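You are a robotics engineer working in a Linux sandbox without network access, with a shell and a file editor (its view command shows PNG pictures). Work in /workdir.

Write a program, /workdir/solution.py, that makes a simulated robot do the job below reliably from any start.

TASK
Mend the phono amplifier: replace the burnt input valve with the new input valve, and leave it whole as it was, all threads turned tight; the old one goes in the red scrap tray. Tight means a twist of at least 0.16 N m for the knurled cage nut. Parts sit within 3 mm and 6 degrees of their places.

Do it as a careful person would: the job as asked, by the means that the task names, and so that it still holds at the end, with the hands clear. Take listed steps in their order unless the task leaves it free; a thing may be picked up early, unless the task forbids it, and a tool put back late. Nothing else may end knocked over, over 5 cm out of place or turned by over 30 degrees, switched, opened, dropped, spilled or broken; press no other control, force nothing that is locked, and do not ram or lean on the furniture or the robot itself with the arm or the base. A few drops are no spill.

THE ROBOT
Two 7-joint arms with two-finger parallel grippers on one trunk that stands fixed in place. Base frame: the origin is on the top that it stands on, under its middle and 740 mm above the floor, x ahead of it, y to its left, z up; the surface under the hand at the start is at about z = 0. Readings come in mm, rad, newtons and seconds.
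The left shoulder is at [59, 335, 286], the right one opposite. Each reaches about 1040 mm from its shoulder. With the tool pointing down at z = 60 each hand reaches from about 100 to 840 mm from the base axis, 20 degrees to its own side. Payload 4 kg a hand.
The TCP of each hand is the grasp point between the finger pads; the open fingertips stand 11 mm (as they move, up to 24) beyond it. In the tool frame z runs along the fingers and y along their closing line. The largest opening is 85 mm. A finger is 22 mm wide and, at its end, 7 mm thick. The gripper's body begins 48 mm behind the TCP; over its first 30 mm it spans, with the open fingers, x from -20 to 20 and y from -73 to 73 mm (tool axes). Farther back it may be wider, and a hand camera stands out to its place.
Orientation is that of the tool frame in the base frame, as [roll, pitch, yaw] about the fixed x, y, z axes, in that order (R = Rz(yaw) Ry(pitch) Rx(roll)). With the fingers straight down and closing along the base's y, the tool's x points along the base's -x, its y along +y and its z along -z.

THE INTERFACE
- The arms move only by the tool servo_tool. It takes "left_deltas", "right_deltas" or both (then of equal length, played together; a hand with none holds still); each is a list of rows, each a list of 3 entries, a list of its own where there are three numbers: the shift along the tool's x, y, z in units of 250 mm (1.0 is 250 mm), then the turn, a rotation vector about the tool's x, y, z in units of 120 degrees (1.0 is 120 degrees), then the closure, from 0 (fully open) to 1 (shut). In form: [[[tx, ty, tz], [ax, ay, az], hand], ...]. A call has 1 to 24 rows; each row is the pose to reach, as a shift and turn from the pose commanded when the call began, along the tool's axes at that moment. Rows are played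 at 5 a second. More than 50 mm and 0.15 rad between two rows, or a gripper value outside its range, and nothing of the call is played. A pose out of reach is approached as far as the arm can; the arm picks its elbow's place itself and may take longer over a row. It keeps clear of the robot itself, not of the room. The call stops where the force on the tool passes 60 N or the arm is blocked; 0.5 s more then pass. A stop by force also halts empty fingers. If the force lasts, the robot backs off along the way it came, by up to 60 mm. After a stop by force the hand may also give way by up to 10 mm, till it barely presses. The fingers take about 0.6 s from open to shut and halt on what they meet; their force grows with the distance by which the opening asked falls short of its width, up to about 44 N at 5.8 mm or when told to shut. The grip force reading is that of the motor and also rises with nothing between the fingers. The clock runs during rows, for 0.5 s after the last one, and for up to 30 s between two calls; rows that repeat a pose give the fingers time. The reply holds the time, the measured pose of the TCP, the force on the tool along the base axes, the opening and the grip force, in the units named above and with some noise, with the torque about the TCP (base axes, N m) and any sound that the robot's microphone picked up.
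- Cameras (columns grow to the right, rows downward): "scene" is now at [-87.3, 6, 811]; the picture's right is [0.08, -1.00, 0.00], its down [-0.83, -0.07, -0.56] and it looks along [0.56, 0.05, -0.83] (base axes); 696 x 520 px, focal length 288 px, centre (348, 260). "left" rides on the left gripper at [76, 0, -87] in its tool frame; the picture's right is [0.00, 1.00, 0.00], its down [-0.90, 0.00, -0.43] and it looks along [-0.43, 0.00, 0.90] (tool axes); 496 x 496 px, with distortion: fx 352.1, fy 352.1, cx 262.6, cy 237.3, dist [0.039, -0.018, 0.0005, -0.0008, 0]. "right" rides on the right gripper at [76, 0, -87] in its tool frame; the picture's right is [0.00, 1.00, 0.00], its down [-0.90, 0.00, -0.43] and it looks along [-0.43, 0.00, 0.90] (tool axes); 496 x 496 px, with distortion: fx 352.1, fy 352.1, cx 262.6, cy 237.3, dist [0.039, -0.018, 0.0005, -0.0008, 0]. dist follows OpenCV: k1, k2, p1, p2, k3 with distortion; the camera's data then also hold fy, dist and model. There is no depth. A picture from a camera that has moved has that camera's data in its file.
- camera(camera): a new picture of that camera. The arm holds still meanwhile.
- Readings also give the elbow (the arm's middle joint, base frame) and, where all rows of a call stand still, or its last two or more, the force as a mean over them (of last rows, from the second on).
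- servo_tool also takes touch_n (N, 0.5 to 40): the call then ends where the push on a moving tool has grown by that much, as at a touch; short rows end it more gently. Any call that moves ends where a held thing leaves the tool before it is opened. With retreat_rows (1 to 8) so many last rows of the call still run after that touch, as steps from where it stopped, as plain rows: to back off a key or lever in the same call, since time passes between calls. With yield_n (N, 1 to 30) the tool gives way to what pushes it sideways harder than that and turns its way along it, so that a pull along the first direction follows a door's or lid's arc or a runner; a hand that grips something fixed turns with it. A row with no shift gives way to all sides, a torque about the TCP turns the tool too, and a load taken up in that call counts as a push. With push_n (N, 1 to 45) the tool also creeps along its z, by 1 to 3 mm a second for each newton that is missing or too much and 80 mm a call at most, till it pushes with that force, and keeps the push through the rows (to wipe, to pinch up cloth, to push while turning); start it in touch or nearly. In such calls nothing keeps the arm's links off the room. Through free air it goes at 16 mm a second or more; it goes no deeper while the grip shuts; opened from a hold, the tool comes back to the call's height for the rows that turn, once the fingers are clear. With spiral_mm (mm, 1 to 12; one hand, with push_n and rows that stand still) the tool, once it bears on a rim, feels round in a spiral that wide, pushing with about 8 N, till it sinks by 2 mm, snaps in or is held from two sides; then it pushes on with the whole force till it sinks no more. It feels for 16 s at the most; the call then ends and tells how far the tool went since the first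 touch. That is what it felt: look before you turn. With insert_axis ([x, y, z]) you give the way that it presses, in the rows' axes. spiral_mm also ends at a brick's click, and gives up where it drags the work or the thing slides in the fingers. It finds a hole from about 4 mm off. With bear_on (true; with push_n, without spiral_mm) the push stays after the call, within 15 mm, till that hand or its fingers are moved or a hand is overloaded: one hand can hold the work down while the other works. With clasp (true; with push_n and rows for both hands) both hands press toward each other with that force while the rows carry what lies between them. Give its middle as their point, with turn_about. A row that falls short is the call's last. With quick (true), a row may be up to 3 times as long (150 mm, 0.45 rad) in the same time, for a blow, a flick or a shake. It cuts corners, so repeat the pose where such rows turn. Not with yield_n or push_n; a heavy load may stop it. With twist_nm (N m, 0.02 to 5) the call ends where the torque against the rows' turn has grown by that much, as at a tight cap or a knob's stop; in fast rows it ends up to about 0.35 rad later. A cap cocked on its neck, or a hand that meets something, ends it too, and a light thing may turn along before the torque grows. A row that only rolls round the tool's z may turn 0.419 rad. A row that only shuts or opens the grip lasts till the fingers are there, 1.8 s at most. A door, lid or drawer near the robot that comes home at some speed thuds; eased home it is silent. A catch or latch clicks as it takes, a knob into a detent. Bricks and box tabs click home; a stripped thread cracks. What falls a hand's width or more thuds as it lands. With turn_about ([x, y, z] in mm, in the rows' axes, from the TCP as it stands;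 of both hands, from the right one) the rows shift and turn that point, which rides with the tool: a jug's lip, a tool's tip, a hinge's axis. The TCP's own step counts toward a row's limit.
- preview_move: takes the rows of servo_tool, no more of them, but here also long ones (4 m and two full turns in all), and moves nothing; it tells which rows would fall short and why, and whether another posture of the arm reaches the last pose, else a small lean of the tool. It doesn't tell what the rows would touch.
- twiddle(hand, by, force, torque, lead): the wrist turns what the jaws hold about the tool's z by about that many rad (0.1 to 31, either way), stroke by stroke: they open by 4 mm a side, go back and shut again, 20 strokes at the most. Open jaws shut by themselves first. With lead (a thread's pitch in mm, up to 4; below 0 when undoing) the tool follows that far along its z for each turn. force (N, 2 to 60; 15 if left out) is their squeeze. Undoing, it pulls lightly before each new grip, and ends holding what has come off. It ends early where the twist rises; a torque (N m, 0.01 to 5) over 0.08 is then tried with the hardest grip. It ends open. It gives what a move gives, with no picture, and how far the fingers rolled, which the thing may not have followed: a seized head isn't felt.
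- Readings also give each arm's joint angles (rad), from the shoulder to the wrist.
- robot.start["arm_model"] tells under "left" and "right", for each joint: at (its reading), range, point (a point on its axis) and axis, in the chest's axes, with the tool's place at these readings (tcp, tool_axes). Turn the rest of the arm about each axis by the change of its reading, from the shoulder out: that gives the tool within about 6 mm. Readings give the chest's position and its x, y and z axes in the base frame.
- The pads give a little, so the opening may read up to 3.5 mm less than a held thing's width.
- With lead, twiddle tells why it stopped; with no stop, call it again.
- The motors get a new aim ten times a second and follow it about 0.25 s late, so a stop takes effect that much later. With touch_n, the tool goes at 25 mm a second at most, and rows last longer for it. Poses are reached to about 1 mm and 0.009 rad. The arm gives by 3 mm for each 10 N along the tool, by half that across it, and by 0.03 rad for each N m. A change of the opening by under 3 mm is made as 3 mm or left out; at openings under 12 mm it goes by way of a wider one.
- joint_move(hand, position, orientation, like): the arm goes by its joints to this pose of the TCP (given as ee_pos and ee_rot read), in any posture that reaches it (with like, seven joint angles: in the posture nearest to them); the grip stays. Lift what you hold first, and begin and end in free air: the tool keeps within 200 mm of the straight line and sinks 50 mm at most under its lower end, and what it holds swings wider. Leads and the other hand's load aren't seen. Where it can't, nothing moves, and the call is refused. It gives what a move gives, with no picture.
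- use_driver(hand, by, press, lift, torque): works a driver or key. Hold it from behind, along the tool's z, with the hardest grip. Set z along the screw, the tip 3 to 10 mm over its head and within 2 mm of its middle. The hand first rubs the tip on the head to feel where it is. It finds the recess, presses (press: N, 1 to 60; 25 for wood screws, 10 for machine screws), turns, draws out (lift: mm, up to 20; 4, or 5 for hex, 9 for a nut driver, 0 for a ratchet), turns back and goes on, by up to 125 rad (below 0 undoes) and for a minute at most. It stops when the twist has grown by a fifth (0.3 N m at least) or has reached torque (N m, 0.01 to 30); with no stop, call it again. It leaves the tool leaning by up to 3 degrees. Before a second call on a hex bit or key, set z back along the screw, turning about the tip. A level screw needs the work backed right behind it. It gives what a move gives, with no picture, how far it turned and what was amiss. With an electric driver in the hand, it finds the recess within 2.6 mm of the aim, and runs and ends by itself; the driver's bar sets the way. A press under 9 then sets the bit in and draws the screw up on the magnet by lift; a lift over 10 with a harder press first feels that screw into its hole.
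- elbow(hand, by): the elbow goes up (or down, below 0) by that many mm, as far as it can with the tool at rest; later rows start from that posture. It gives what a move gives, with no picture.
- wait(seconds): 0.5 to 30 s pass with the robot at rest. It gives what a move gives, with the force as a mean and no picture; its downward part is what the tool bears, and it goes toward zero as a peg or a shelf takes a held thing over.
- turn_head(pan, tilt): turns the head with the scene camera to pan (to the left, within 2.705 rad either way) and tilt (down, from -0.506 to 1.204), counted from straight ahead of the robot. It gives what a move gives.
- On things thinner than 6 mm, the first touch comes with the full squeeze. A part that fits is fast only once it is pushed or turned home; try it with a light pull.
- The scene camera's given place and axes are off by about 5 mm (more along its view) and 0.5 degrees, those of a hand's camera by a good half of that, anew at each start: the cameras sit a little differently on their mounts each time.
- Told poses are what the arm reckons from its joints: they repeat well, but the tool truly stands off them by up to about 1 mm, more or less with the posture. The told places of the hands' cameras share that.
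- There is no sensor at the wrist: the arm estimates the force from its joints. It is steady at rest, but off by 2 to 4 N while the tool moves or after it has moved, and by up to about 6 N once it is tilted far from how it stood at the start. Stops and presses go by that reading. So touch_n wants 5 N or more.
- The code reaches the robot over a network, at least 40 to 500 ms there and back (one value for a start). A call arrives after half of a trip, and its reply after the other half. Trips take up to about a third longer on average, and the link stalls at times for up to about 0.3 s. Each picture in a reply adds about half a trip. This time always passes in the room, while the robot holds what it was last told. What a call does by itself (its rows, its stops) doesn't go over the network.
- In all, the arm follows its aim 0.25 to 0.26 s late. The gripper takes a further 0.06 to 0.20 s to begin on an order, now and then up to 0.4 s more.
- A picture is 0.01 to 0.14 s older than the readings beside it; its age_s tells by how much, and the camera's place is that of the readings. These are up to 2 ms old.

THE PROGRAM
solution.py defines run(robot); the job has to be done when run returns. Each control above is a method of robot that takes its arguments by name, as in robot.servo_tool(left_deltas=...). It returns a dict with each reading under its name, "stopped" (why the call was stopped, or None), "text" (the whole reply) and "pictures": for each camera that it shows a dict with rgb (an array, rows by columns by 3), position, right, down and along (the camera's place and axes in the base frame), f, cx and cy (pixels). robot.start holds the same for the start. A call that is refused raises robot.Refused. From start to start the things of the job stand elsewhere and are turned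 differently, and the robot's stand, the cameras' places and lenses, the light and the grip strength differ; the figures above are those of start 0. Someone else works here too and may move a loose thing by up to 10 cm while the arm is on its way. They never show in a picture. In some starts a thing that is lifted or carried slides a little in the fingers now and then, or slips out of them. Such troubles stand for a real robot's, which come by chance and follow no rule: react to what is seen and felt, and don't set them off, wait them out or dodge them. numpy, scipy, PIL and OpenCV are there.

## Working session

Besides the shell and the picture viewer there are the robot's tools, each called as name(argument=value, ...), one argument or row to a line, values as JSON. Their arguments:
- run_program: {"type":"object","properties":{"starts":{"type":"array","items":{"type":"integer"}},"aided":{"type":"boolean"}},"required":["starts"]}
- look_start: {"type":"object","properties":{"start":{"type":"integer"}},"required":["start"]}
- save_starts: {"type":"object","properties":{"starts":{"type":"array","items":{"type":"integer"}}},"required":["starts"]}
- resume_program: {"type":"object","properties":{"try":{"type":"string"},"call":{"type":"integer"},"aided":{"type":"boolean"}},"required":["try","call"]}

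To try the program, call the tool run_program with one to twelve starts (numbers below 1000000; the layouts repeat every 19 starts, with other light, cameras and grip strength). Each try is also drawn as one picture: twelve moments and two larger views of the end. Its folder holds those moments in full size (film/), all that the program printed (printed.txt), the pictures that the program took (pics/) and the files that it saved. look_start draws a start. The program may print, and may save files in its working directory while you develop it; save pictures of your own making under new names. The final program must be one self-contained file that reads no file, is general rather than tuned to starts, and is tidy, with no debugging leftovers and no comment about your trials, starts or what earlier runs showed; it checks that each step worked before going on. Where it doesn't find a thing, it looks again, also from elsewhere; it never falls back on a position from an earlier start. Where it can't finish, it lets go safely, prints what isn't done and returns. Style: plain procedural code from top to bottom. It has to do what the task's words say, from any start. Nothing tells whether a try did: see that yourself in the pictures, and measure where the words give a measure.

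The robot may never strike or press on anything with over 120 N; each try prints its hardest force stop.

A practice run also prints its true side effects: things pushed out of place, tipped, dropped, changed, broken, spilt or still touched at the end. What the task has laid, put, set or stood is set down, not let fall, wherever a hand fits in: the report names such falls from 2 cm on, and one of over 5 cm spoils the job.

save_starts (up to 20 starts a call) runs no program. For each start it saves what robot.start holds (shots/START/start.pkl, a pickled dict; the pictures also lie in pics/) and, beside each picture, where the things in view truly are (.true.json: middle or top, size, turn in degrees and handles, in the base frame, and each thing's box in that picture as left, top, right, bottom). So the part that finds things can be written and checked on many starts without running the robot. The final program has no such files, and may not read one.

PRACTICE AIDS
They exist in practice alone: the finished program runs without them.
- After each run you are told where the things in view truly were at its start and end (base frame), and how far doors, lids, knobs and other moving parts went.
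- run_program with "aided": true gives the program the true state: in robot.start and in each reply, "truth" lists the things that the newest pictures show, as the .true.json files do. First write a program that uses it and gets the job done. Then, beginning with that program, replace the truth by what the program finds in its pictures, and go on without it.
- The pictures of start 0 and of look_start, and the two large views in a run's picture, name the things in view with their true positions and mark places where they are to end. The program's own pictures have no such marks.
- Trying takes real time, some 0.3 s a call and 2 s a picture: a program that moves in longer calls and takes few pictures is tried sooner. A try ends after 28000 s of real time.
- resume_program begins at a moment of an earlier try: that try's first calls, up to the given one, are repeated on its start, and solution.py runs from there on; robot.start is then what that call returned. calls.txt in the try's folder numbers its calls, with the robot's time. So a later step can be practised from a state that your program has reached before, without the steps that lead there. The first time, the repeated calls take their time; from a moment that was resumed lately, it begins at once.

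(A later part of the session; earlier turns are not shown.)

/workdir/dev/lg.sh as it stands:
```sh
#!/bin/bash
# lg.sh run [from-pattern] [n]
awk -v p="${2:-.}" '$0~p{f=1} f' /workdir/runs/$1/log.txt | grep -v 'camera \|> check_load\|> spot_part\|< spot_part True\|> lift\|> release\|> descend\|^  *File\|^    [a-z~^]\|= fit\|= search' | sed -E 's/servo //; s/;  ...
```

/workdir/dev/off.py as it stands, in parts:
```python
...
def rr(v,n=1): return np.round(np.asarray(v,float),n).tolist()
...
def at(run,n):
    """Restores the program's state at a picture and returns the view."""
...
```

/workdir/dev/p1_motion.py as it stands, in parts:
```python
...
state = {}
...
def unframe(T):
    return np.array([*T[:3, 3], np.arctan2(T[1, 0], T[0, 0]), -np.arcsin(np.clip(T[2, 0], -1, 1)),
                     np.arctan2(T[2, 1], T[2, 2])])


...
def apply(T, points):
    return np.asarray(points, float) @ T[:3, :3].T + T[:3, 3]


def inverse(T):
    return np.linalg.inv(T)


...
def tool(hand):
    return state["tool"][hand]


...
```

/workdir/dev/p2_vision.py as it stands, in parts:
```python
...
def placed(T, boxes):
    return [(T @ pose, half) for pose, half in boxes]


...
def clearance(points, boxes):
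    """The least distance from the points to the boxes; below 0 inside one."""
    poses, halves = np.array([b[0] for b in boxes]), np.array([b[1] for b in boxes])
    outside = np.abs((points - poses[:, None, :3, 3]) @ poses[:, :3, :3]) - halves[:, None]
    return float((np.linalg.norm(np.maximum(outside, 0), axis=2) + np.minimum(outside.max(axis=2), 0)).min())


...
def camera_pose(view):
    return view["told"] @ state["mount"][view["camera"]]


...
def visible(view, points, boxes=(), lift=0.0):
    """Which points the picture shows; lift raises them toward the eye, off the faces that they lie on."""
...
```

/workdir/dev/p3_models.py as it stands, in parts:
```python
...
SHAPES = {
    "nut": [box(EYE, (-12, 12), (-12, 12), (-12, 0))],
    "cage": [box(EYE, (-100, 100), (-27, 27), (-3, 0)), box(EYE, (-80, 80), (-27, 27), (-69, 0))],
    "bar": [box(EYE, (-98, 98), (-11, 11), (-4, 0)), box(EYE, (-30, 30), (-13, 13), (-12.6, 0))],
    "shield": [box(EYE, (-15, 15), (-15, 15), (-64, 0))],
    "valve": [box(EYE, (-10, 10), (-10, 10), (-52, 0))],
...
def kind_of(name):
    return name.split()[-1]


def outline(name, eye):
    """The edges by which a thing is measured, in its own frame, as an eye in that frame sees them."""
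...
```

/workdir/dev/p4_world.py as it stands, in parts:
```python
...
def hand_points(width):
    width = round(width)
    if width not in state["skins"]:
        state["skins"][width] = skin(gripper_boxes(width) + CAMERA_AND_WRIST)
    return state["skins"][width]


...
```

```bash
cd /workdir/dev && sed -n '/^def overview/,/^def hands_by_preference/p' p4_world.py; cat ed.py off.py plan.py tr.py pic.py; cat /tmp/x.py; ls ../runs
```

```text
def overview(pan, tilt):
    """Finds the board, the tray and the amplifier roughly with the head's camera."""
    for hand in HANDS:
        retire(hand)
    call("turn_head", pan=pan, tilt=tilt)
    view, region = look("scene"), frame(450)
    tint, shown = flatten(view, at_height(region, BOARD_TOP), (300, 300), 5)
    state["board tint"]["scene"] = np.median(tint[shown], axis=0)
    score, board = search([view], PATTERNS["board"], region, (450, 600), 5, np.radians(np.arange(0, 180, 1.5)))[0]
    if score < 0.12:
        raise Trouble("the work board isn't to be seen")
    place_board(board)
    note_board_tint([view])
    state["poses"]["tray"] = find_on_board([view], "tray", 4, 0.4)
    place_amp(find_on_board([view], "amp", 4, 0.4))


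def calibrate(hand):
    """Works out how a hand's camera truly sits, from views of the closed amplifier from several sides."""
    centre = apply(state["poses"]["amp"], (0, 15, 110))
    views = look_from(hand, centre, 290)
    if not views:
        return
    note_board_tint(views)
    place_amp(find_on_board(views, "amp", 3, 0.4))
    for distance, roll in ((0, 0), (200, -1.9), (185, 0.0), (200, 1.9)):
        views += look_from(hand, apply(state["poses"]["amp"], (0, 10, 120)), distance, roll) if distance else []
        for reaches in ((16, 12, 8, 5, 3), (3, 2, 1.5, 1.5)):
            amp, mount, items = state["poses"]["amp"], state["mount"][hand], []
            for view in views:
                for name in ("amp", "cage", "first nut", "second nut"):
                    def pose_of(p, view=view, name=name):
                        play_on_studs = frame(p[9], p[10]) if name == "cage" else EYE
                        return (inverse(view["told"] @ mount @ frame(*p[:6])) @ amp @ frame(p[6], p[7], 0, p[8])
                                @ SEATS.get(name, EYE) @ play_on_studs)
                    items.append((view, edges_seen(view, name, state["poses"][name], bodies()), pose_of))
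            values, quality = fit(items, (3, 3, 4, 0.005, 0.005, 0.005, 8, 8, 0.06, 0.5, 0.5), reaches)
            state["mount"][hand] = mount @ frame(*values[:6])
            place_amp(amp @ frame(values[6], values[7], 0, values[8]))
    if quality < 0.6:
        state["mount"][hand] = EYE
        raise Trouble(f"the {hand} camera's views of the amplifier don't agree")
    if len(views) > 2:
        state["hands"].append(hand)


def hands_by_preference():
def sub(f,a,b):
    s=open(f).read(); assert s.count(a)==1,(f,a,s.count(a)); open(f,'w').write(s.replace(a,b))
def cut(f,a,b,new):
    s=open(f).read(); assert s.count(a)==1,(f,a,s.count(a)); i=s.index(a); j=s.index(b,i) if b else len(s); open(f,'w').write(s[:i]+new+s[j:])
import sys,glob,pickle,json,os
import numpy as np, cv2
_d=os.path.dirname(os.path.abspath(__file__))
for _p in sorted(glob.glob(_d+'/p[0-9]_*.py')): exec(compile(open(_p).read(),_p,'exec'))
state['mount']={k:np.eye(4) for k in ('scene','left','right')}
STARTS=[1,2,3,4,5,6,8,9,10,13,15,16]
def load(f,width=None):
    b=f[:-4]; rgb=cv2.imread(b+'.png')[:,:,::-1]
    if os.path.exists(b+'.pkl'):
        d=pickle.load(open(b+'.pkl','rb')); P=d['pic']; r=d['r']; cam=os.path.basename(b).split('_')[1]
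    else:
        P=json.load(open(b+'.json')); P={k:(np.array(v) if isinstance(v,list) else v) for k,v in P.items()}; r={}; cam=b.split('_')[-1]
    P['rgb']=rgb
    v=make_view(cam,P,width or r.get(cam+'_width',85)); v['r']=r; v['raw']=rgb.copy(); v['name']=b
    return v
def T_(v,name,k=0):
    L=[t for t in v['r'].get('truth',[]) if t['name']==name and 'centre' in t]
    return L[k] if len(L)>k else None
def TF(t,z=0): return frame(*t['centre'][:2],z,np.radians(t['yaw']))
def px(v,pts): return to_pixels(v,apply(inverse(camera_pose(v)),np.atleast_2d(pts)))
def draw(v,pts,sc=2,img=None,col=(0,255,255)):
    if img is None: img=cv2.resize(v['raw'][:,:,::-1],None,fx=sc,fy=sc,interpolation=cv2.INTER_CUBIC)
    for p in px(v,pts): cv2.circle(img,tuple(int(x) for x in np.round(((p+.5)*sc-.5)*16)),12,col,-1,cv2.LINE_AA,4)
    return img
def sheet(ims,cols,fn='/tmp/m.png'):
    h=max(i.shape[0] for i in ims); w=max(i.shape[1] for i in ims)
    W=np.zeros((h*((len(ims)+cols-1)//cols),w*cols,3),np.uint8)
    for k,i in enumerate(ims):
        if i.ndim==2: i=cv2.cvtColor(i,cv2.COLOR_GRAY2BGR)
        W[h*(k//cols):h*(k//cols)+i.shape[0],w*(k%cols):w*(k%cols)+i.shape[1]]=i
    cv2.imwrite(fn,W)
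def u8(rgb): return np.ascontiguousarray((np.clip(rgb,0,1)*255).astype(np.uint8)[:,:,::-1])
def rr(v,n=1): return np.round(np.asarray(v,float),n).tolist()
def TS(s,name):
    for f in sorted(glob.glob(f'{_d}/../runs/010_start{s}/s*.pkl')):
        for t in pickle.load(open(f,'rb'))['r']['truth']:
            if t['name']==name and 'centre' in t: return t
def at(run,n):
    """Restores the program's state at a picture and returns the view."""
    run=f'/workdir/runs/{run}'
    st=sorted(glob.glob(run+'/st*.pkl')); ps=[p for p in sorted(glob.glob(run+'/pics/*.png')) if not os.path.basename(p).startswith('000')]
    k=[int(s[-8:-4]) for s in st].index(n); d=pickle.load(open(st[k],'rb')); state.update(d); state.setdefault('skins',{})
    cam=d['camera']; v=load(ps[k],d['width'].get(cam,85)); v['truth']=d['truth']; v['load']=[]
    if cam!='scene':
        state['tool'][cam]=v['told']@inverse(CAMERA_MOUNT); v['load']=placed(tool(cam),load_boxes(cam))
    return v
def crop(v,centre,pts,r=55,sc=4):
    c=px(v,centre)[0].astype(int); im=draw(v,pts,sc); im=cv2.copyMakeBorder(im,*[r*sc]*4,0)
    return im[c[1]*sc:(c[1]+2*r)*sc,c[0]*sc:(c[0]+2*r)*sc][::-1,::-1].copy()
import off; from off import *
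import time
G=vars(off)
def truth(s):
    out={}
    for c in ['scene','left','right']:
        for t in json.load(open(f'../shots/{s}/pics/000_{c}.true.json'))['things']:
            if 'size' in t: out[t['name']]=(np.array(t.get('centre',t.get('top'))),np.radians(t['yaw']))
    if 'new input valve' not in out:
        t=TS(s,'new input valve'); out['new input valve']=(np.array(t['centre']),np.radians(t['yaw']))
    return out
def setup(s,valve=None):
    t=truth(s); state.clear()
    state.update({"reading": {}, "tool": {}, "skins": {}, "hands": [], "hand": "left", "held": None,"asked": {h: 85 for h in HANDS}, "poses": {}, "spots": {}, "shunned": [], "lost": {},"seated": set(SEATS) - {"new valve"}})
    c,y=t['beige work board']; place_board(frame(*c[:2],0,y)); c,y=t['red scrap tray']; state['poses']['tray']=frame(*c[:2],0,y)
    c,y=t['phono amplifier chassis']; place_amp(frame(*c[:2],0,y)@frame(0,-22.5))
    for i,u in enumerate((-230,-170,170,230)):
        P=state['board']@frame(u,-105)
        if clearance(skin(placed(P,SHAPES['block'])),bodies())>0: state['poses'][f'{i} block']=P
    d={h: gap(frame(*SHOULDER[h]), state["poses"]["tray"])[0] for h in HANDS}
    for h in sorted(HANDS, key=lambda h: -abs(d[h] - 520)):
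        if viewpoint(h,apply(state['poses']['amp'],(0,15,110)),290) is not None: state['hands'].append(h); state['hand']=h
    x,y=np.meshgrid(np.arange(-180,181)*2.,np.arange(-80,81)*2.); pts=apply(state['board'],np.column_stack([x.ravel(),y.ravel(),np.full(x.size,15.)]))
    bare=~hidden(pts,pts.mean(0)+[0,0,3000],bodies(),3).reshape(x.shape)
    state['bare']=ndimage.distance_transform_edt(np.pad(bare[1:-1,1:-1],1))*2
    c,y=valve or t['new input valve']; state['poses']['new valve']=frame(*c[:2],ground_under(c),y+np.pi/2)@laid('valve')
OUT=[]
def pick(name,choice):
    if choice is None: raise Trouble('no hand '+name)
    h,g=choice; P=state['poses'][name]
    OUT.append('%s:%s%.1f/%.0f'%(name[:3],h[0].upper(),reach_merit(h,P@g),opening_for(name,P@g,obstacles((name,)))[1])+('~%.0f'%np.degrees(np.arccos(-(P@g)[2,2])) if is_lying(P) else ''))
    state['hand']=h; state['held']={'name':name,'grip':g}; state['seated'].discard(name); state['poses'].pop(name); state['spots'].pop(name,None)
def set_down(pose,leeway=0):
    OUT[-1]+='>%.1f'%reach_merit(state['hand'],pose@state['held']['grip'])+('L' if is_lying(pose) else ''); state['poses'][state['held']['name']]=pose; state['held']=None
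def refit(name):
    stand_up(name); pick_from_above(name, lambda hand, grip: max(seatings(name, hand, grip))[0])
    OUT[-1]+='=%.1f'%max(seatings(name,state['hand'],state['held']['grip']))[0]; state['held']=None; state['seated'].add(name); state['poses'][name]=seat(name)
G.update(look=lambda *a:None,view_of=lambda *a:None,pick=pick,set_down=set_down,spot_part=lambda *a:None)
def whole(s,valve=None,only=False):
    setup(s,valve); OUT.clear(); t=time.time(); covers = ["first nut", "second nut", "cage", "bar", "shield"]
    try:
        stand_up('new valve')
        if not only:
            for n in covers: remove(n)
            scrap('burnt valve')
            for n in ['new valve']+covers[::-1]: refit(n)
    except Trouble as e: OUT.append('!!!!! '+str(e))
    print(s,len(state['hands']),' '.join(OUT),'%.0fs'%(time.time()-t),flush=True)
if __name__=='__main__':
    for s in map(int,sys.argv[1:]): whole(s)
import sys,glob,pickle,numpy as np
last={}
for f in sorted(glob.glob(f'/workdir/runs/{sys.argv[1]}/st*.pkl')):
    d=pickle.load(open(f,'rb')); cnt={}
    for t in d['truth'] or []:
        if 'centre' not in t: continue
        if len(sys.argv)>2 and not any(a in t['name'] for a in sys.argv[2:]): continue
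        v=(t['name'],tuple(t['centre']),t.get('yaw'),t.get('tilt'))
        if v not in last: print(f[-8:-4],*v)
        last[v]=1
# usage: pic.py run cols scale call numbers... (crop optional via env CROP=x0,y0,x1,y1)
import sys,glob,os,cv2,numpy as np
run=f'/workdir/runs/{sys.argv[1]}'
def picture_of(run,n):
    st=sorted(glob.glob(run+'/st*.pkl')); ps=[p for p in sorted(glob.glob(run+'/pics/*.png')) if not os.path.basename(p).startswith('000')]
    return ps[[int(s[-8:-4]) for s in st].index(n)]
if __name__=='__main__':
    cols=int(sys.argv[2]); sc=float(sys.argv[3]); ims=[]
    for n in sys.argv[4:]:
        r=run
        if ':' in n: r,n=n.split(':'); r='/workdir/runs/'+r
        f=picture_of(r,int(n)); im=cv2.imread(f)
        if 'scene' not in f: im=im[::-1,::-1]
        if os.environ.get('CROP'):
            x0,y0,x1,y1=map(int,os.environ['CROP'].split(',')); im=im[y0:y1,x0:x1]
        im=cv2.resize(im,None,fx=sc,fy=sc,interpolation=cv2.INTER_CUBIC if sc>1 else cv2.INTER_AREA); cv2.putText(im,n,(3,14),0,.5,(0,255,255),1); ims.append(im)
    h=max(i.shape[0] for i in ims); w=max(i.shape[1] for i in ims)
    W=np.zeros((h*((len(ims)+cols-1)//cols),w*cols,3),np.uint8)
    for k,i in enumerate(ims): W[h*(k//cols):h*(k//cols)+i.shape[0],w*(k%cols):w*(k%cols)+i.shape[1]]=i
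    cv2.imwrite('/tmp/m.png',W)
def tt(tag):
    r=call('camera',camera=state['hand'])
    print(tag,[(t['name'][:9],t['centre'],t.get('tilt')) for t in r['truth'] if t['name'] in('new input valve','valve shield') and 'centre' in t])
def run(robot):
    restore(robot,'018_start24',199,24)
    h=state['hand']; v=check_load(); track_amp([v],1.5)
    goal=seat('shield')@state['held']['grip']
    print('goal',_P(goal@FLIP),'removal tool was 278.4,-205.0')
    descend(h,raised(goal,11)); tt('before')
    res=[]
    offs=sorted([(i*0.7,j*0.7) for i in range(-2,3) for j in range(-2,3)],key=lambda o:np.hypot(*o))
    for dx,dy in offs:
        g=goal@frame(dx,dy)
        move(h,raised(g,10.5),5)
        a,b=ends_of(h,raised(g,3)); r=follow(h,between(a,b,1.0),touch_n=5)
        e=(inverse(goal)@tool(h))[:3,3]; res.append((-e[2],e[0],e[1]))
        print('ask',_r([dx,dy]),'at',_r(e[:2]),'h',_r(-e[2]),'F',r[h+'_force'],'stop' if r['stopped'] else '')
        move(h,at_height(tool(h),goal[2,3]+10.5),5)
    tt('after grid'); check_load(); print('in hand',_P(inverse(state['held']['grip']@FLIP)))
    ins=[r for r in res if r[0]<5]
    c=np.mean(ins,axis=0) if ins else (0,0,0)
    print('centre',_r(c))
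    g=goal@frame(c[1],c[2]); move(h,raised(g,10.5),5); print('down',descend(h,g,3))
    if tool(h)[2,3]>goal[2,3]+4: print(play(h,[EYE]*2,push_n=8,spiral_mm=2)['text'][-300:])
    tt('in')
    release(seat('shield')); tt('released')
    set_jaws(h,10); top=seat('shield')@frame(z=tip_reach(10))@FLIP
    print('touch top',descend(h,top,3))
    for f in (14,20,26,32,38):
        r=play(h,[EYE]*6,push_n=f); print(f,_r(tool(h)[2,3]-top[2,3]),r[h+'_force'],'snap' in r['text'])
        if 'snap' in r['text']: break
    shift(h,(0,0,40),10); set_jaws(h,46); tt('pressed')
002_start0
003_start0
004_start0
005_start0
006_start0
007_start0
008_start0
009_start1
009_start10
009_start2
009_start3
009_start4
009_start5
010_start1
010_start10
010_start13
010_start15
010_start16
010_start2
010_start3
010_start4
010_start5
010_start6
010_start8
010_start9
011_start1
012_start1
012_start13
012_start2
012_start4
013_start1
013_start13
013_start2
013_start4
014_start0
014_start1
014_start13
014_start2
014_start3
014_start4
015_start1
015_start13
015_start2
015_start4
016_start3
017_start13
018_start20
018_start21
018_start22
018_start24
018_start25
018_start27
018_start28
018_start29
018_start33
018_start34
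018_start35
019_start24
```

```bash
cd /workdir/dev && W=200 ./lg.sh 018_start34 "second nut isn" 10; echo; grep -n "> refit\|> remove\|> scrap\|Trouble" ../runs/018_start34/log.txt | head -40
```

```text
    !! Trouble the second nut isn't where it was
> recover
 #295 t668 r 1  [293.7,25.8,37.5][121.7,0.3,-0.1] F [-0.5,-1.2,0.5] Tz 0.03 w 39.7 g 0.1 q [0.1,-0.1,-1.9] el51 
 #296 t670 r 6  [294.2,25.7,77.9][121.7,0.3,-0.1] F [0.6,-1.7,-1.2] Tz -0.31 w 39.7 g 0.0 q [0.1,-0.1,-1.9] el56 
> find_part second nut
 > survey 0.00
  #297 t673 r 12  [285.9,-213.8,302.6][-151.8,0.2,-0.1] F [0,0.7,-1.3] Tz -0.28 w 85.1 g 0.0 q [0.1,0,0] el83 
  #299 t675 r 6  [405.8,-81.1,303.4][-144,-0.5,0] F [-2,-1.2,-0.7] Tz -0.25 w 85.1 g 0.1 q [0,0,0] el73 
  #301 t677 r 6  [522.2,41.6,304.1][-140.8,-0.2,-0.1] F [-0.8,-2.2,0.3] Tz -0.06 w 85.1 g 0.0 q [0,0,0] el48 
  #303 t679 r 3  [575.2,112.4,300.3][-139.3,17.3,0.3] F [-2,-1.6,0.3] Tz 0.07 w 85.1 g 0.1 q [0,0,0] el49 

247:> remove first nut
313:> remove second nut
378:> remove cage
434:> remove bar
489:> remove shield
544:> scrap burnt valve
602:> refit new valve
662:> refit shield
707:  !! Trouble the shield doesn't snap in
732:> refit shield
756:  !! Trouble the shield doesn't snap in
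799:> refit shield
854:> refit bar
909:> refit cage
919:    !! Trouble the cage isn't where it was
956:> refit cage
1011:> refit second nut
1025:    !! Trouble the second nut isn't where it was
1061:> refit second nut
1075:    !! Trouble the second nut isn't where it was
1111:> refit second nut
1125:    !! Trouble the second nut isn't where it was
1161:> refit second nut
1175:    !! Trouble the second nut isn't where it was
1211:> refit second nut
1226:    !! Trouble the second nut isn't where it was
1262:> refit second nut
1276:    !! Trouble the second nut isn't where it was
```

```bash
cd /workdir/dev && sed -n 1011,1062p ../runs/018_start34/log.txt | cut -c1-210 | grep -v '= fit'; python tr.py 018_start34 nut | tail -8
```

```text
> refit second nut
 > stand_up second nut
 = choose_grip second nut (right,[0.0, 0.0, 14.0][105.0, -0.0, 0.0]^) 
 > pick second nut (right,[0.0, 0.0, 14.0][105.0, -0.0, 0.0]^)
  > grasp second nut right [0.0, 0.0, 14.0][105.0, -0.0, 0.0]^
   #291 t664 servo r 14  [292.4, 23.9, 90.2][121.7, 0.3, 0.1] F [-0.7, -0.9, -0.7] Tz -0.24 w 39.7 g 0.0 q [0.1, -0.1, -1.9] el58 
   #292 camera right
   > spot_part (view) second nut
    = measure second nut ([293.1, 24.9, 23.1][16.5, -0.0, 0.0],0.92) 
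   #293 t667 servo r 4 {'touch_n': 9} [293.8, 25.8, 37.5][121.7, 0.3, -0.0] F [-0.4, -1.3, 0.5] Tz 0.04 w 39.7 g 0.1 q [0.1, -0.1, -1.9] el51 
   #294 camera right
   > spot_part (view) second nut
    = measure second nut ([293.1, 24.9, 23.1][16.5, -0.0, 0.0],0.00) 
    !! Trouble the second nut isn't where it was
> recover
 #295 t668 servo r 1  [293.7, 25.8, 37.5][121.7, 0.3, -0.1] F [-0.5, -1.2, 0.5] Tz 0.03 w 39.7 g 0.1 q [0.1, -0.1, -1.9] el51 
 #296 t670 servo r 6  [294.2, 25.7, 77.9][121.7, 0.3, -0.1] F [0.6, -1.7, -1.2] Tz -0.31 w 39.7 g 0.0 q [0.1, -0.1, -1.9] el56 
> find_part second nut
 > survey 0.00
  #297 t673 servo r 12  [285.9, -213.8, 302.6][-151.8, 0.2, -0.1] F [0.0, 0.7, -1.3] Tz -0.28 w 85.1 g 0.0 q [0.1, 0.0, 0.0] el83 
  #298 camera right
  #299 t675 servo r 6  [405.8, -81.1, 303.4][-144.0, -0.5, 0.0] F [-2.0, -1.2, -0.7] Tz -0.25 w 85.1 g 0.1 q [-0.0, 0.0, 0.0] el73 
  #300 camera right
  #301 t677 servo r 6  [522.2, 41.6, 304.1][-140.8, -0.2, -0.1] F [-0.8, -2.2, 0.3] Tz -0.06 w 85.1 g 0.0 q [-0.0, 0.0, 0.0] el48 
  #302 camera right
  #303 t679 servo r 3  [575.2, 112.4, 300.3][-139.3, 17.3, 0.3] F [-2.0, -1.6, 0.3] Tz 0.07 w 85.1 g 0.1 q [-0.0, 0.0, -0.0] el49 
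  #304 camera right
  = measure amp ([399.0, -101.8, 0.2][12.2, -0.0, 0.0],0.88) 
  = search ((0.91,[593.4, 180.0, 0.0][46.5, -0.0, 0.0])) 
  = measure tray ([593.2, 179.6, 0.3][46.3, -0.0, 0.0],0.86) 
  = measure board ([425.1, -19.1, -1.9][46.4, -0.0, 0.0],0.70) 
  = measure board ([424.8, -19.1, -2.7][46.4, -0.0, 0.0],0.77) 
 = search ((0.74,[292.2, 24.2, 0.0][46.4, -0.0, 0.0]),(0.44,[811.6, 71.3, 0.0][46.4, -0.0, 0.0]),(0.41,[779.3, 60.6, 0.0][46.4, -0.0, 0.0]),(0.41,[350.0, -248.7, 0.0][46.4, -0.0, 0.0])) cpu1.3
 = search ((0.48,[772.1, 67.5, 0.0][46.4, -0.0, 0.0]),(0.46,[585.7, 164.6, 0.0][46.4, -0.0, 0.0]),(0.44,[615.7, 42.3, 0.0][46.4, -0.0, 0.0]),(0.42,[657.0, 85.8, 0.0][46.4, -0.0, 0.0])) cpu1.2
 #305 t686 servo r 12  [274.5, 27.9, 144.6][162.8, 0.1, -0.2] F [1.3, -0.6, 0.4] Tz -0.23 w 85.1 g 0.0 q [0.2, -0.1, -1.2] el64 
 #306 camera right
 #307 t690 servo r 18  [290.6, 6.1, 146.6][-94.3, -0.1, 0.1] F [-0.9, -1.6, 0.6] Tz -0.14 w 85.1 g 0.0 q [-0.3, 0.2, 0.4] el65 
 #308 camera right
 = search ((0.82,[293.6, 24.7, 0.0][16.5, -0.0, 0.0])) 
 = measure second nut ([293.4, 24.6, 23.2][16.5, -0.0, 0.0],0.92) 
 = measure second nut ([293.4, 24.6, 23.2][16.5, -0.0, 0.0],0.92) 
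 = match_upright second nut [293.4, 24.6, 23.2][16.5, -0.0, 0.0] 
< find_part [293.4, 24.6, 23.2][16.5, -0.0, 0.0]
> refit second nut
 > stand_up second nut
0005 knurled cage nut (485.0, -84.0, 134.0) 12.0 0
0086 knurled cage nut (313.0, -121.0, 179.0) 78.0 0
0089 knurled cage nut (404.0, 57.0, 43.0) -177.0 0
0094 knurled cage nut (403.0, 58.0, 17.0) -177.0 0
0110 knurled cage nut (404.0, 58.0, 17.0) -177.0 0
0110 knurled cage nut (485.0, -84.0, 179.0) 120.0 1
0113 knurled cage nut (294.0, 25.0, 40.0) 174.0 1
0118 knurled cage nut (294.0, 25.0, 17.0) 174.0 0
```

```bash
cd /workdir/dev && python pic.py 018_start34 2 1 292 294 && python - <<'E'
from off import *
v=at('018_start34',294)
for n,p in state['poses'].items(): print(n,rr(unframe(p)[:3]))
P=state['poses']['second nut']
e=outline('second nut',apply(inverse(P),camera_pose(v)[:3,3])); pts=apply(P,e[:,:3])
print(len(e),visible(v,pts,[],6).sum())
for n,p in state['poses'].items():
    if n!='second nut': print(n,visible(v,pts,placed(p,SHAPES[kind_of(n)]),6).sum())
print(camera_pose(v)[:3,3])
E
```

```text
tray [592.9, 179.7, 0.0]
amp [399.2, -102.0, 0.0]
0 block [344.2, -257.9, 0.0]
1 block [385.5, -214.4, 0.0]
2 block [661.3, 76.0, 0.0]
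3 block [619.9, 32.5, 0.0]
first nut [402.9, 58.2, 23.2]
second nut [293.1, 24.9, 23.1]
burnt valve [610.0, 197.5, 25.2]
new valve [350.3, -112.6, 107.0]
shield [350.3, -112.6, 116.8]
bar [399.2, -102.0, 125.6]
cage [399.2, -101.6, 129.8]
65 65
tray 65
amp 0
0 block 65
1 block 65
2 block 65
3 block 65
first nut 65
burnt valve 65
new valve 65
shield 65
bar 65
cage 65
[336.13271309 -40.60989245 125.99417076]
```

View /tmp/m.png

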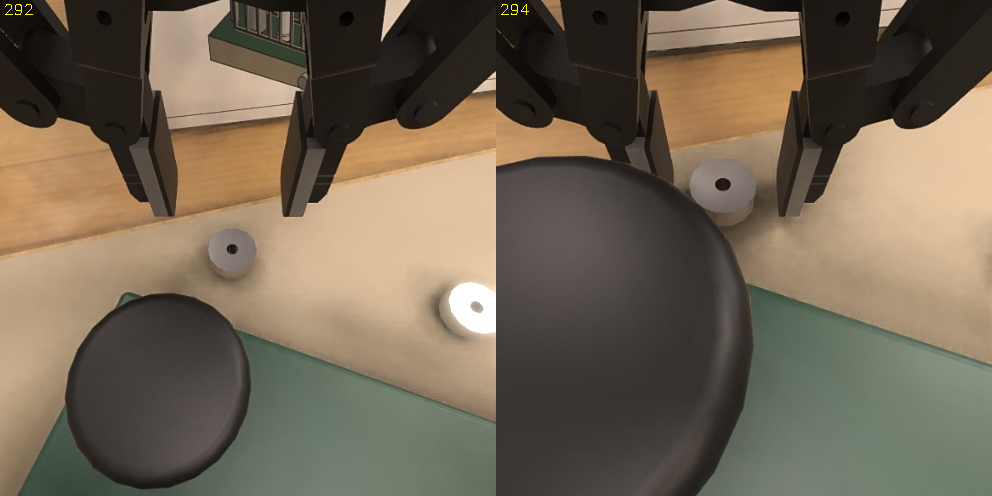

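```bash
cd /workdir/dev && grep -n "> refit\|> remove\|> scrap\|Trouble" ../runs/018_start35/log.txt | head -20; W=220 ./lg.sh 018_start35 "> remove bar" 50; python tr.py 018_start35 bar tray cage| tail -12
```

```text
252:> remove first nut
320:> remove second nut
385:> remove cage
441:> remove bar
488:   !! Trouble the bar didn't come down on its place
532:> remove bar
535:  !! Trouble there is no room for the bar
559:> remove bar
562:  !! Trouble there is no room for the bar
586:> remove bar
589:  !! Trouble there is no room for the bar
613:> remove bar
616:  !! Trouble there is no room for the bar
640:> remove bar
643:  !! Trouble there is no room for the bar
> remove bar
 > stand_up bar
 = choose_grip bar (left,[0,0,13][180,0,0]^) 
 > pick bar (left,[0,0,13][180,0,0]^)
  > grasp bar left [0,0,13][180,0,0]^
   #137 t472 l 18  [469.2,-102.2,193.1][-140.5,-0.1,-0.1] F [-0.5,-0.2,1.5] Tz -0.01 w 41.6 g 0.1 q [0,0,-1.5] el46 
    = measure amp ([469.9,-103,0.2][39.4,0,0],0.96) 
    = measure bar ([469.7,-103.2,125.4][39.4,0,0],0.95) 
    = measure bar ([469.7,-103.2,125.4][39.4,0,0],0.95) 
    = measure bar ([469.9,-103.1,125.8][39.4,0,0],0.95) 
    = match_seated bar [469.7,-103.2,125.4][39.4,0,0] 
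   #139 t475 l 4 {'touch_n': 9} [468.8,-102.4,138.3][-140.6,0,-0.1] F [0.3,-0.5,1.1] Tz -0.06 w 41.6 g 0.0 q [0,0,-1.5] el43 
    = measure amp ([469.7,-103,0.6][39.3,0,0],0.96) 
    = measure bar ([469.7,-103.1,125.9][39.4,0,0],0.92) 
    = measure bar ([469.7,-103.1,126][39.4,0,0],0.91) 
    = measure bar ([469.7,-103.1,126][39.4,0,0],0.90) 
    = match_seated bar [469.7,-103.1,125.9][39.4,0,0] 
   #141 t477 l 1  [468.8,-102.6,139][-140.7,0,0] F [0.1,-0.2,1.2] Tz -0.08 w 26.0 g 47.5 q [0,0,-1.5] el43 
  < grasp [0.2,0,13.2][180,0,0]^
  #142 t480 l 10  [468.9,-102.5,174][-140.6,0,0] F [-2.2,1.5,-0.9] Tz -0.05 w 26.0 g 47.9 q [0,0,-1.5] el45 
 > stand_up bar
  = choose_spot bar left [339.8,16.7,23.6][46.3,0,0] 
  > set_down [339.8,16.7,23.6][46.3,0,0]
   #144 t485 l 12  [339,17.3,63.4][-134.2,-1.1,0.4] F [-1.3,2.1,7] Tz -0.15 w 26.0 g 47.3 q [0,0,-1.6] el55 
     in hand [-0.4,0.2,-16.1][-179.9,13.2,0.1] q0.73 n1
    #146 t487 l 14 {'touch_n': 6} [336,13.8,60.9][-133.9,13.6,-0.3] F [-1.1,-0.1,1.5] Tz -0.09 w 26.0 g 47.4 q [0.2,0.2,-1.9] el52 ["stop 3 touch"]
   < descend 21.69
   !! Trouble the bar didn't come down on its place
> recover
 #147 t489 l 6  [336,13.6,101.5][-133.6,14,-0.6] F [-0.1,0.5,0.6] Tz -0.15 w 26.0 g 47.4 q [0.2,0.2,-1.9] el57 
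   in hand [-2,0.1,-15.4][179.9,31.9,0.1] q0.93 n19
 > survey
  #149 t495 l 18  [273.2,-223.5,304.8][111.2,5.9,-0.1] F [-0.7,0,1.3] Tz -0.08 w 26.0 g 47.7 q [-0.4,0.3,-0.2] el52 
  #150 t496 l 1  [275.6,-224.6,305.3][111.3,5.9,-0.1] F [-0.3,0.4,0] Tz 0.01 w 26.0 g 47.4 q [-0.4,0.3,-0.1] el52 
  #152 t499 l 6  [415.1,-122.2,304.5][127.5,-0.5,0.1] F [-1.9,0.2,0.1] Tz -0.13 w 26.0 g 47.8 q [-0.3,0.2,-0.1] el50 
  #154 t502 l 6  [535.9,7.1,303][145.6,0.1,0.3] F [-0.5,0.8,0.1] Tz -0.03 w 26.0 g 47.8 q [-0.2,0.1,-0.1] el51 
  #156 t504 l 6  [632.7,149.6,304.3][161.9,5.6,-0.1] F [-1.1,0.5,-1.9] Tz -0.08 w 26.0 g 47.8 q [-0.2,0.1,0] el52 
  = measure amp ([470.4,-103.5,0.1][39.4,0,0],0.58) 
  = measure tray ([606.2,177.1,0][46.4,0,0],0.80) 
  = measure board ([435,-24.7,-0.2][46.2,0,0],0.48) 
  = measure board ([435.1,-24.6,-0.4][46.3,0,0],0.50) 
> remove bar
 > stand_up bar
  = choose_spot bar left None 
  !! Trouble there is no room for the bar
> recover
   in hand [-2.7,0.1,-14.2][179.9,32.8,0.1] q0.95 n1
 > survey
  #159 t509 l 1  [629.3,147.4,306.1][161.9,5.8,0.3] F [-0.4,0.8,0] Tz 0.0 w 26.0 g 47.5 q [-0.2,0.1,0] el53 
  #161 t512 l 6  [532.9,3.9,303.1][145.1,-0.2,-0.1] F [-1.1,-1,-1.2] Tz -0.07 w 26.0 g 48.1 q [-0.2,0.1,-0.1] el51 
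0164 valve retainer bar (410.0, -124.0, 285.0) -53.0 33
0166 valve retainer bar (272.0, -229.0, 287.0) -70.0 27
0169 valve retainer bar (273.0, -229.0, 286.0) -70.0 28
0171 valve retainer bar (409.0, -124.0, 285.0) -53.0 33
0173 valve retainer bar (533.0, 5.0, 285.0) -35.0 33
0175 valve retainer bar (631.0, 147.0, 286.0) -19.0 28
0180 valve retainer bar (532.0, 4.0, 285.0) -36.0 33
0182 valve retainer bar (410.0, -125.0, 284.0) -53.0 33
0185 valve retainer bar (272.0, -228.0, 287.0) -70.0 27
0191 valve retainer bar (532.0, 6.0, 285.0) -35.0 33
0193 valve retainer bar (632.0, 146.0, 285.0) -19.0 28
0195 valve retainer bar (631.0, 146.0, 60.0) -19.0 28
```

```bash
cd /workdir/dev && grep -n "> refit\|> remove\|> scrap\|Trouble" ../runs/018_start27/log.txt | head -20; W=220 ./lg.sh 018_start27 "> remove bar" 40; W=220 ./lg.sh 018_start27 "> refit bar" 75; python tr.py 018_start27 bar cage| tail -12
```

```text
248:> remove first nut
315:> remove second nut
381:> remove cage
436:> remove bar
502:   !! Trouble the bar didn't come down on its place
546:> remove bar
585:> remove shield
640:> scrap burnt valve
700:> refit new valve
777:> refit shield
825:> refit bar
880:> refit cage
935:> refit second nut
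1002:> refit first nut
> remove bar
 > stand_up bar
 = choose_grip bar (left,[0,0,13][0,0,0]^) 
 > pick bar (left,[0,0,13][0,0,0]^)
  > grasp bar left [0,0,13][0,0,0]^
   #136 t414 l 13  [313.9,-143.6,193.1][68.7,-0.1,-0.2] F [0.4,1.6,-0.1] Tz 0.03 w 41.6 g 0.0 q [-0.1,0.1,0.8] el54 
    = measure amp ([313.1,-142.8,0.2][68.7,0,0],0.90) 
    = measure bar ([312.9,-143,125.4][68.7,0,0],0.97) 
    = measure bar ([312.9,-143,125.4][68.7,0,0],0.97) 
    = measure bar ([312.9,-143,125.5][68.7,0,0],0.96) 
    = match_seated bar [312.9,-143,125.4][68.7,0,0] 
   #138 t417 l 4 {'touch_n': 9} [314.6,-143.3,138.1][68.8,-0.1,-0.2] F [0.2,0.8,0.3] Tz -0.04 w 41.6 g 0.0 q [-0.1,0.1,0.8] el50 
    = measure amp ([313.4,-142.7,0.2][68.7,0,0],0.94) 
    = measure bar ([313.2,-142.8,125.4][68.7,0,0],0.97) 
    = measure bar ([313.2,-142.8,125.4][68.7,0,0],0.97) 
    = measure bar ([313.6,-142.8,131][68.7,0,0],0.38) 
    = match_seated bar [313.2,-142.8,125.4][68.7,0,0] 
   #140 t419 l 1  [314.7,-143.4,138.5][68.9,0.2,0.3] F [0.1,0.9,1.1] Tz -0.14 w 26.0 g 42.0 q [-0.1,0.1,0.8] el50 
  < grasp [0.3,0,12.8][0,0,0]^
  #141 t421 l 10  [314.4,-143.2,173.4][68.9,0.2,0.3] F [-0.5,0.1,-0.1] Tz -0.33 w 26.0 g 42.0 q [-0.1,0.1,0.8] el52 
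 > stand_up bar
  = choose_spot bar left [406.3,124,23.6][46.2,0,0] cpu1.5
  > set_down [406.3,124,23.6][46.2,0,0]
   #143 t427 l 19  [408.8,123.7,67.1][46.2,0.5,-0.4] F [-1.2,3.3,14.4] Tz -0.06 w 26.0 g 41.6 q [-0.1,0.1,1.7] el57 
   #144 t428 l 1  [408.4,123.9,66.8][45.9,0.1,-0.4] F [-2.6,5.7,26] Tz -0.22 w 26.0 g 41.5 q [-0.1,0.1,1.7] el56 
     in hand [-0.3,0,-13.1][-0.2,-0.1,0] q0.32 n19
    #146 t430 l 14 {'touch_n': 6} [407.5,123.9,67.6][46.5,0.1,0.2] F [0.4,1.4,4.3] Tz -0.1 w 26.4 g 41.9 q [-0.1,0.1,1.7] el56 ["stop 2 touch"]
   < descend 30.92
   !! Trouble the bar didn't come down on its place
> recover
 #147 t431 l 6  [405.2,123.7,106.9][46.6,-0.3,0.3] F [-0.9,-0.1,0.3] Tz -0.4 w 26.4 g 42.0 q [-0.2,0.1,1.7] el61 
   in hand [-0.3,0,-13.1][-0.2,-0.1,0] q0.17 n19
 > survey
  #149 t437 l 24  [615.4,158.2,304.6][156,5.2,-0.7] F [0.5,0.1,0.5] Tz -0.1 w 26.0 g 41.9 q [0.2,-0.1,0.2] el55 
  #150 t438 l 1  [627,159.4,305.3][163.1,5.9,0.1] F [-1.1,1.3,0.2] Tz -0.03 w 26.0 g 42.1 q [0.3,-0.2,0.1] el54 
  #152 t440 l 6  [531.9,17.8,303.1][146.3,-0.1,0] F [1.6,0.4,1] Tz -0.15 w 26.0 g 42.1 q [0.2,-0.1,0.1] el53 
  #154 t442 l 6  [407.4,-111,304.2][127.9,0.2,-0.2] F [0.1,-0.4,0.3] Tz -0.3 w 26.0 g 42.6 q [0.1,-0.1,0] el54 
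  #156 t444 l 7  [280.5,-241.6,303.7][110.8,0.3,-0.2] F [0.9,1.5,0.3] Tz -0.01 w 26.0 g 41.5 q [0,0,0] el45 
  = measure amp ([312.8,-142.2,0][68.8,0,0],0.96) 
  = measure tray ([597.8,188.5,-0.1][46.1,0,0],0.82) 
> refit bar
 > stand_up bar
 = choose_grip bar (left,[0,0,13][0,0,0]^) 
 > pick bar (left,[0,0,13][0,0,0]^)
  > grasp bar left [0,0,13][0,0,0]^
   #227 t562 l 15  [533.1,29.3,91.3][106.3,0,0.1] F [0.3,-0.2,1] Tz -0.03 w 42.4 g 0.0 q [-0.2,0.2,0.6] el44 
    = measure bar ([532,30.2,23.6][106.2,0,0],0.97) 
   #229 t565 l 4 {'touch_n': 9} [533,30,35.7][106.3,0,0] F [0,0.5,0.8] Tz 0.01 w 42.4 g 0.2 q [-0.2,0.2,0.6] el39 
    = measure bar ([532.6,30.1,23.4][106.2,0,0],0.95) 
   #231 t566 l 1  [533,30,36.8][106.3,0,0] F [-0.1,1.1,0.8] Tz -0.09 w 26.0 g 41.8 q [-0.2,0.2,0.6] el39 
  < grasp [0.6,0,12.5][0,0,0]^
  #232 t568 l 6  [533.4,30,61.6][106.3,0.1,0] F [0.8,1.1,-0.6] Tz -0.44 w 26.0 g 41.8 q [-0.2,0.2,0.6] el41 
 #234 t572 l 17  [313.9,-143.4,183][68.9,-0.3,-0.3] F [1,0.7,-0.2] Tz -0.25 w 26.0 g 41.9 q [-0.4,0.3,0.7] el51 
   in hand [-0.6,-0.1,-13.3][0,0,0] q0.94 n1
 = measure amp ([313.4,-143,0.3][68.7,0,0],0.93) 
  #236 t575 l 8 {'touch_n': 6} [314.4,-142.7,158.1][68.6,0.3,0.1] F [0.1,0,0.3] Tz 0.01 w 26.0 g 42.4 q [-0.4,0.3,0.7] el50 
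 < descend -0.82
   in hand [-0.6,-0.1,-13.3][0,0,0] q0.94 n1
 = measure amp ([313.4,-142.9,0.3][68.7,0,0],0.94) 
  #238 t578 l 10 {'touch_n': 6} [314.5,-142.9,138.6][68.5,0,-0.4] F [-0.3,1,6.2] Tz 0.18 w 26.0 g 41.7 q [-0.4,0.3,0.7] el49 
 < descend -0.29
  #239 t579 l 1  [314.6,-143,135.4][68.5,0,-0.4] F [-0.4,0.4,1.4] Tz 0.03 w 41.6 g 0.0 q [-0.3,0.3,0.7] el49 
  #240 t580 l 4  [314,-142.4,191.4][68.5,0.1,-0.4] F [-0.1,0.6,-0.6] Tz -0.09 w 41.6 g 0.0 q [-0.4,0.2,0.7] el52 
  = measure amp ([313.5,-142.6,0][68.7,0,0],0.90) 
  = measure bar ([313.6,-143.1,125.2][68.4,0,0],0.96) 
  = measure bar ([313.6,-143.1,125.3][68.4,0,0],0.97) 
  = measure bar ([313.6,-143.2,125.3][68.4,0,0],0.97) 
  = match_seated bar [313.6,-143.2,125.3][68.4,0,0] 
> refit cage
 > stand_up cage
 = choose_grip cage (left,[0,0,7][0,0,0]^) 
 > pick cage (left,[0,0,7][0,0,0]^)
  > grasp cage left [0,0,7][0,0,0]^
   #242 t584 l 13  [431.7,-12.2,141.7][136.6,-0.2,-0.2] F [0.3,0.7,0.7] Tz 0.01 w 69.6 g 0.0 q [-0.1,0.1,0] el54 
    = measure cage ([433.5,-6.3,80.2][141.4,0,0],0.90) 
   #244 t586 l 4 {'touch_n': 9} [434,-6.6,87.3][141.4,0.1,0] F [0.7,-0.5,0.8] Tz 0.04 w 69.6 g 0.0 q [-0.1,0,-0.1] el50 
    = measure cage ([433.5,-6.5,80.4][141.4,0,0],0.89) 
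   #246 t588 l 1  [433.9,-6.7,87.6][141.4,0.1,0] F [0.1,-0.4,0.9] Tz -0.01 w 54.0 g 42.2 q [-0.1,0,-0.1] el50 
  < grasp [0.6,0,7.2][0,0,0]^
  #247 t590 l 6  [433.9,-6.6,112.9][141.4,0.2,0.1] F [0.1,0.4,-0.5] Tz -0.25 w 54.0 g 41.8 q [-0.1,0,-0.1] el52 
 #249 t594 l 18  [314.6,-143.2,224.6][69.1,0.3,-0.2] F [-1,0.9,-0.4] Tz 0.17 w 54.0 g 41.1 q [-0.4,0.2,0.7] el54 
   in hand [-0.5,-0.1,-7.3][0,-0.2,0] q0.87 n1
 = measure amp ([313.2,-142.6,0][68.7,0,0],0.92) 
  #251 t599 l 11 {'touch_n': 6} [314.8,-141.7,156][68.6,0.3,-0.1] F [0.6,-0.6,-0.6] Tz 0.14 w 54.0 g 41.2 q [-0.3,0.2,0.7] el50 
 < descend 0.66
   in hand [-0.5,-0.1,-7.3][0,-0.2,0] q0.89 n1
 = measure amp ([313.4,-142.8,0][68.8,0,0],0.92) 
  #253 t602 l 10 {'touch_n': 6} [314.3,-143.6,136.8][68.6,0.2,-0.2] F [-1.1,0.3,0.8] Tz 0.13 w 54.0 g 41.8 q [-0.3,0.3,0.7] el49 ["stop 10 touch"]
 < descend 1.47
  #254 t603 l 1  [314.3,-143.7,136.7][68.6,0.2,-0.2] F [-0.9,0,-0.4] Tz 0.07 w 69.6 g 0.0 q [-0.3,0.3,0.7] el49 
  #255 t604 l 4  [314.1,-142.9,191.9][68.6,0.3,-0.2] F [-1.3,1.2,0.9] Tz -0.32 w 69.6 g 0.0 q [-0.4,0.2,0.7] el52 
  = measure amp ([313.6,-142.8,0][68.7,0,0],0.93) 
  = measure cage ([313.4,-143.5,129.2][68.6,0,0],0.86) 
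  = measure cage ([313.4,-143.5,129.3][68.6,0,0],0.86) 
  = measure cage ([314.3,-143,133.8][68.7,0,0],0.50) 
  = match_seated cage [313.4,-143.5,129.3][68.6,0,0] 
> refit second nut
 > stand_up second nut
 = choose_grip second nut (left,[0,0,14][0,0,0]^) 
 > pick second nut (left,[0,0,14][0,0,0]^)
  > grasp second nut left [0,0,14][0,0,0]^
   #257 t608 l 14  [468.2,65.3,91.8][106.2,0.1,0] F [1.1,0.4,1.5] Tz -0.06 w 39.6 g 0.0 q [-0.2,0.1,0.6] el52 
    = measure second nut ([466.2,66.3,23.2][106.2,0,0],0.87) 
   #259 t611 l 4 {'touch_n': 9} [467.5,65.6,37.1][106.2,0.1,-0.1] F [1.2,-0.2,0.9] Tz 0.0 w 39.6 g 0.2 q [-0.2,0.2,0.6] el46 
    = measure second nut ([466.6,66.3,23.2][106.2,0,0],0.93) 
   #261 t612 l 1  [467.3,65.8,37.4][106.2,0.1,-0.1] F [0.4,0.2,1] Tz -0.01 w 22.4 g 41.9 q [-0.2,0.2,0.6] el46 
  < grasp [0,0,14][0,0,0]^
  #262 t614 l 6  [467.2,66.1,62.4][106.2,0.1,0] F [-0.1,0.1,-0.6] Tz -0.24 w 22.4 g 41.8 q [-0.2,0.2,0.6] el49 
 #264 t620 l 24  [345.9,-62.2,194][-125.6,0.1,0.3] F [0.3,0.8,0.1] Tz 0.12 w 22.4 g 42.2 q [0.3,-0.2,-1.7] el60 
   in hand [0,-0.1,-14.3][0,0.3,0] q0.83 n1
 = measure amp ([313.1,-142.3,0][68.7,0,0],0.96) 
  #266 t622 l 8 {'touch_n': 6} [346.7,-60.2,170.7][-125.1,-0.2,-0.1] F [-1.2,1.2,0.2] Tz 0.12 w 22.4 g 42.4 q [0.3,-0.2,-1.7] el58 
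 < descend 0.04
   in hand [0,-0.1,-14.3][0,0.2,0] q0.90 n1
 = measure amp ([313.1,-142,0][68.7,0,0],0.97) 
0252 valve cage (315.0, -142.0, 114.0) 69.0 0
0256 valve cage (314.0, -144.0, 95.0) 69.0 0
0263 knurled cage nut (467.0, 66.0, 42.0) -95.0 0
0265 knurled cage nut (346.0, -62.0, 174.0) 33.0 1
0267 knurled cage nut (347.0, -60.0, 151.0) 34.0 0
0270 knurled cage nut (346.0, -61.0, 138.0) 176.0 0
0281 knurled cage nut (346.0, -61.0, 135.0) -104.0 0
0288 knurled cage nut (283.0, -311.0, 42.0) -27.0 0
0292 knurled cage nut (282.0, -224.0, 174.0) 87.0 0
0294 knurled cage nut (283.0, -225.0, 150.0) 88.0 0
0297 knurled cage nut (283.0, -225.0, 138.0) -129.0 0
0308 knurled cage nut (283.0, -225.0, 135.0) -50.0 0
```

```bash
cd /workdir/dev && python pic.py 018_start35 2 1 143 145 018_start27:142 018_start27:145 && python - <<'E'
from off import *
for run,n in (('018_start35',145),('018_start27',145)):
    v=at(run,n); print(run, 'board',rr(unframe(state['board'])))
    for n,p in state['poses'].items(): print(' ',n,rr(unframe(p)[:3]),rr(np.degrees(unframe(p)[3])))
    print([(t['name'],t['centre'],t.get('yaw'),t.get('tilt')) for t in v['truth'] if 'centre' in t and any(k in t['name'] for k in ('cage','bar','new'))])
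    h=state['hand']; pts=apply(tool(h),hand_points(26))
    for n,p in state['poses'].items(): print('  clr',n,rr(clearance(pts,placed(p,SHAPES[kind_of(n)]))),end='')
    print(' surr',clearance(pts,state['surroundings']))
E
```

```text
018_start35 board [438.4, -22.0, 0.0, 0.8, -0.0, 0.0]
  tray [606.2, 177.1, 0.0] 46.6
  amp [469.7, -103.0, 0.0] 39.3
  shield [431.0, -134.7, 116.8] 39.3
  burnt valve [431.0, -134.7, 107.0] 39.3
  0 block [396.2, -216.1, 0.0] 46.3
  1 block [355.9, -260.5, 0.0] 46.3
  2 block [673.8, 72.7, 0.0] 46.3
  3 block [632.4, 29.2, 0.0] 46.3
  new valve [426.8, 127.2, 63.0] 46.3
  first nut [467.1, 89.2, 23.2] 166.3
  second nut [525.4, 88.2, 23.2] 166.3
  cage [265.4, -161.4, 80.3] -88.7
[('valve retainer bar', [339.0, 16.0, 44.0], 45.0, 19), ('valve cage', [261.0, -158.0, 51.0], -92.0, 5), ('new input valve', [425.0, 127.0, 37.0], -57.0, 0), ('knurled cage nut', [467.0, 89.0, 17.0], -60.0, 0), ('knurled cage nut', [525.0, 89.0, 17.0], -43.0, 0)]
  clr tray 162.2  clr amp 30.7  clr shield 92.4  clr burnt valve 100.2  clr 0 block 182.6  clr 1 block 222.0  clr 2 block 247.4  clr 3 block 215.8  clr new valve 75.0  clr first nut 112.7  clr second nut 136.2  clr cage 59.0 surr 36.12347647478156
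018_start27 board [431.7, -11.3, 0.0, 0.8, -0.0, 0.0]
  tray [600.7, 186.5, 0.0] 46.3
  amp [313.4, -142.7, 0.0] 68.7
  shield [295.2, -189.3, 116.8] 68.7
  burnt valve [295.2, -189.3, 107.0] 68.7
  0 block [389.2, -207.4, 0.0] 46.2
  1 block [666.4, 81.7, 0.0] 46.2
  2 block [624.8, 38.4, 0.0] 46.2
  3 block [347.7, -250.7, 0.0] 46.2
  new valve [310.1, 23.9, 62.9] 46.2
  first nut [281.4, -310.0, 23.2] -163.8
  second nut [466.6, 66.0, 23.2] 106.2
  cage [431.0, -11.4, 80.2] 136.5
[('valve retainer bar', [409.0, 124.0, 49.0], 45.0, 24), ('valve cage', [427.0, -8.0, 57.0], 137.0, 9), ('new input valve', [311.0, 23.0, 37.0], 111.0, 0), ('knurled cage nut', [282.0, -311.0, 17.0], -27.0, 0), ('knurled cage nut', [468.0, 66.0, 17.0], -103.0, 0)]
  clr tray 103.7  clr amp 87.8  clr shield 214.7  clr burnt valve 221.1  clr 0 block 249.4  clr 1 block 204.9  clr 2 block 177.1  clr 3 block 286.2  clr new valve 81.0  clr first nut 353.4  clr second nut 50.5  clr cage 35.1 surr 30.104954728329588
```

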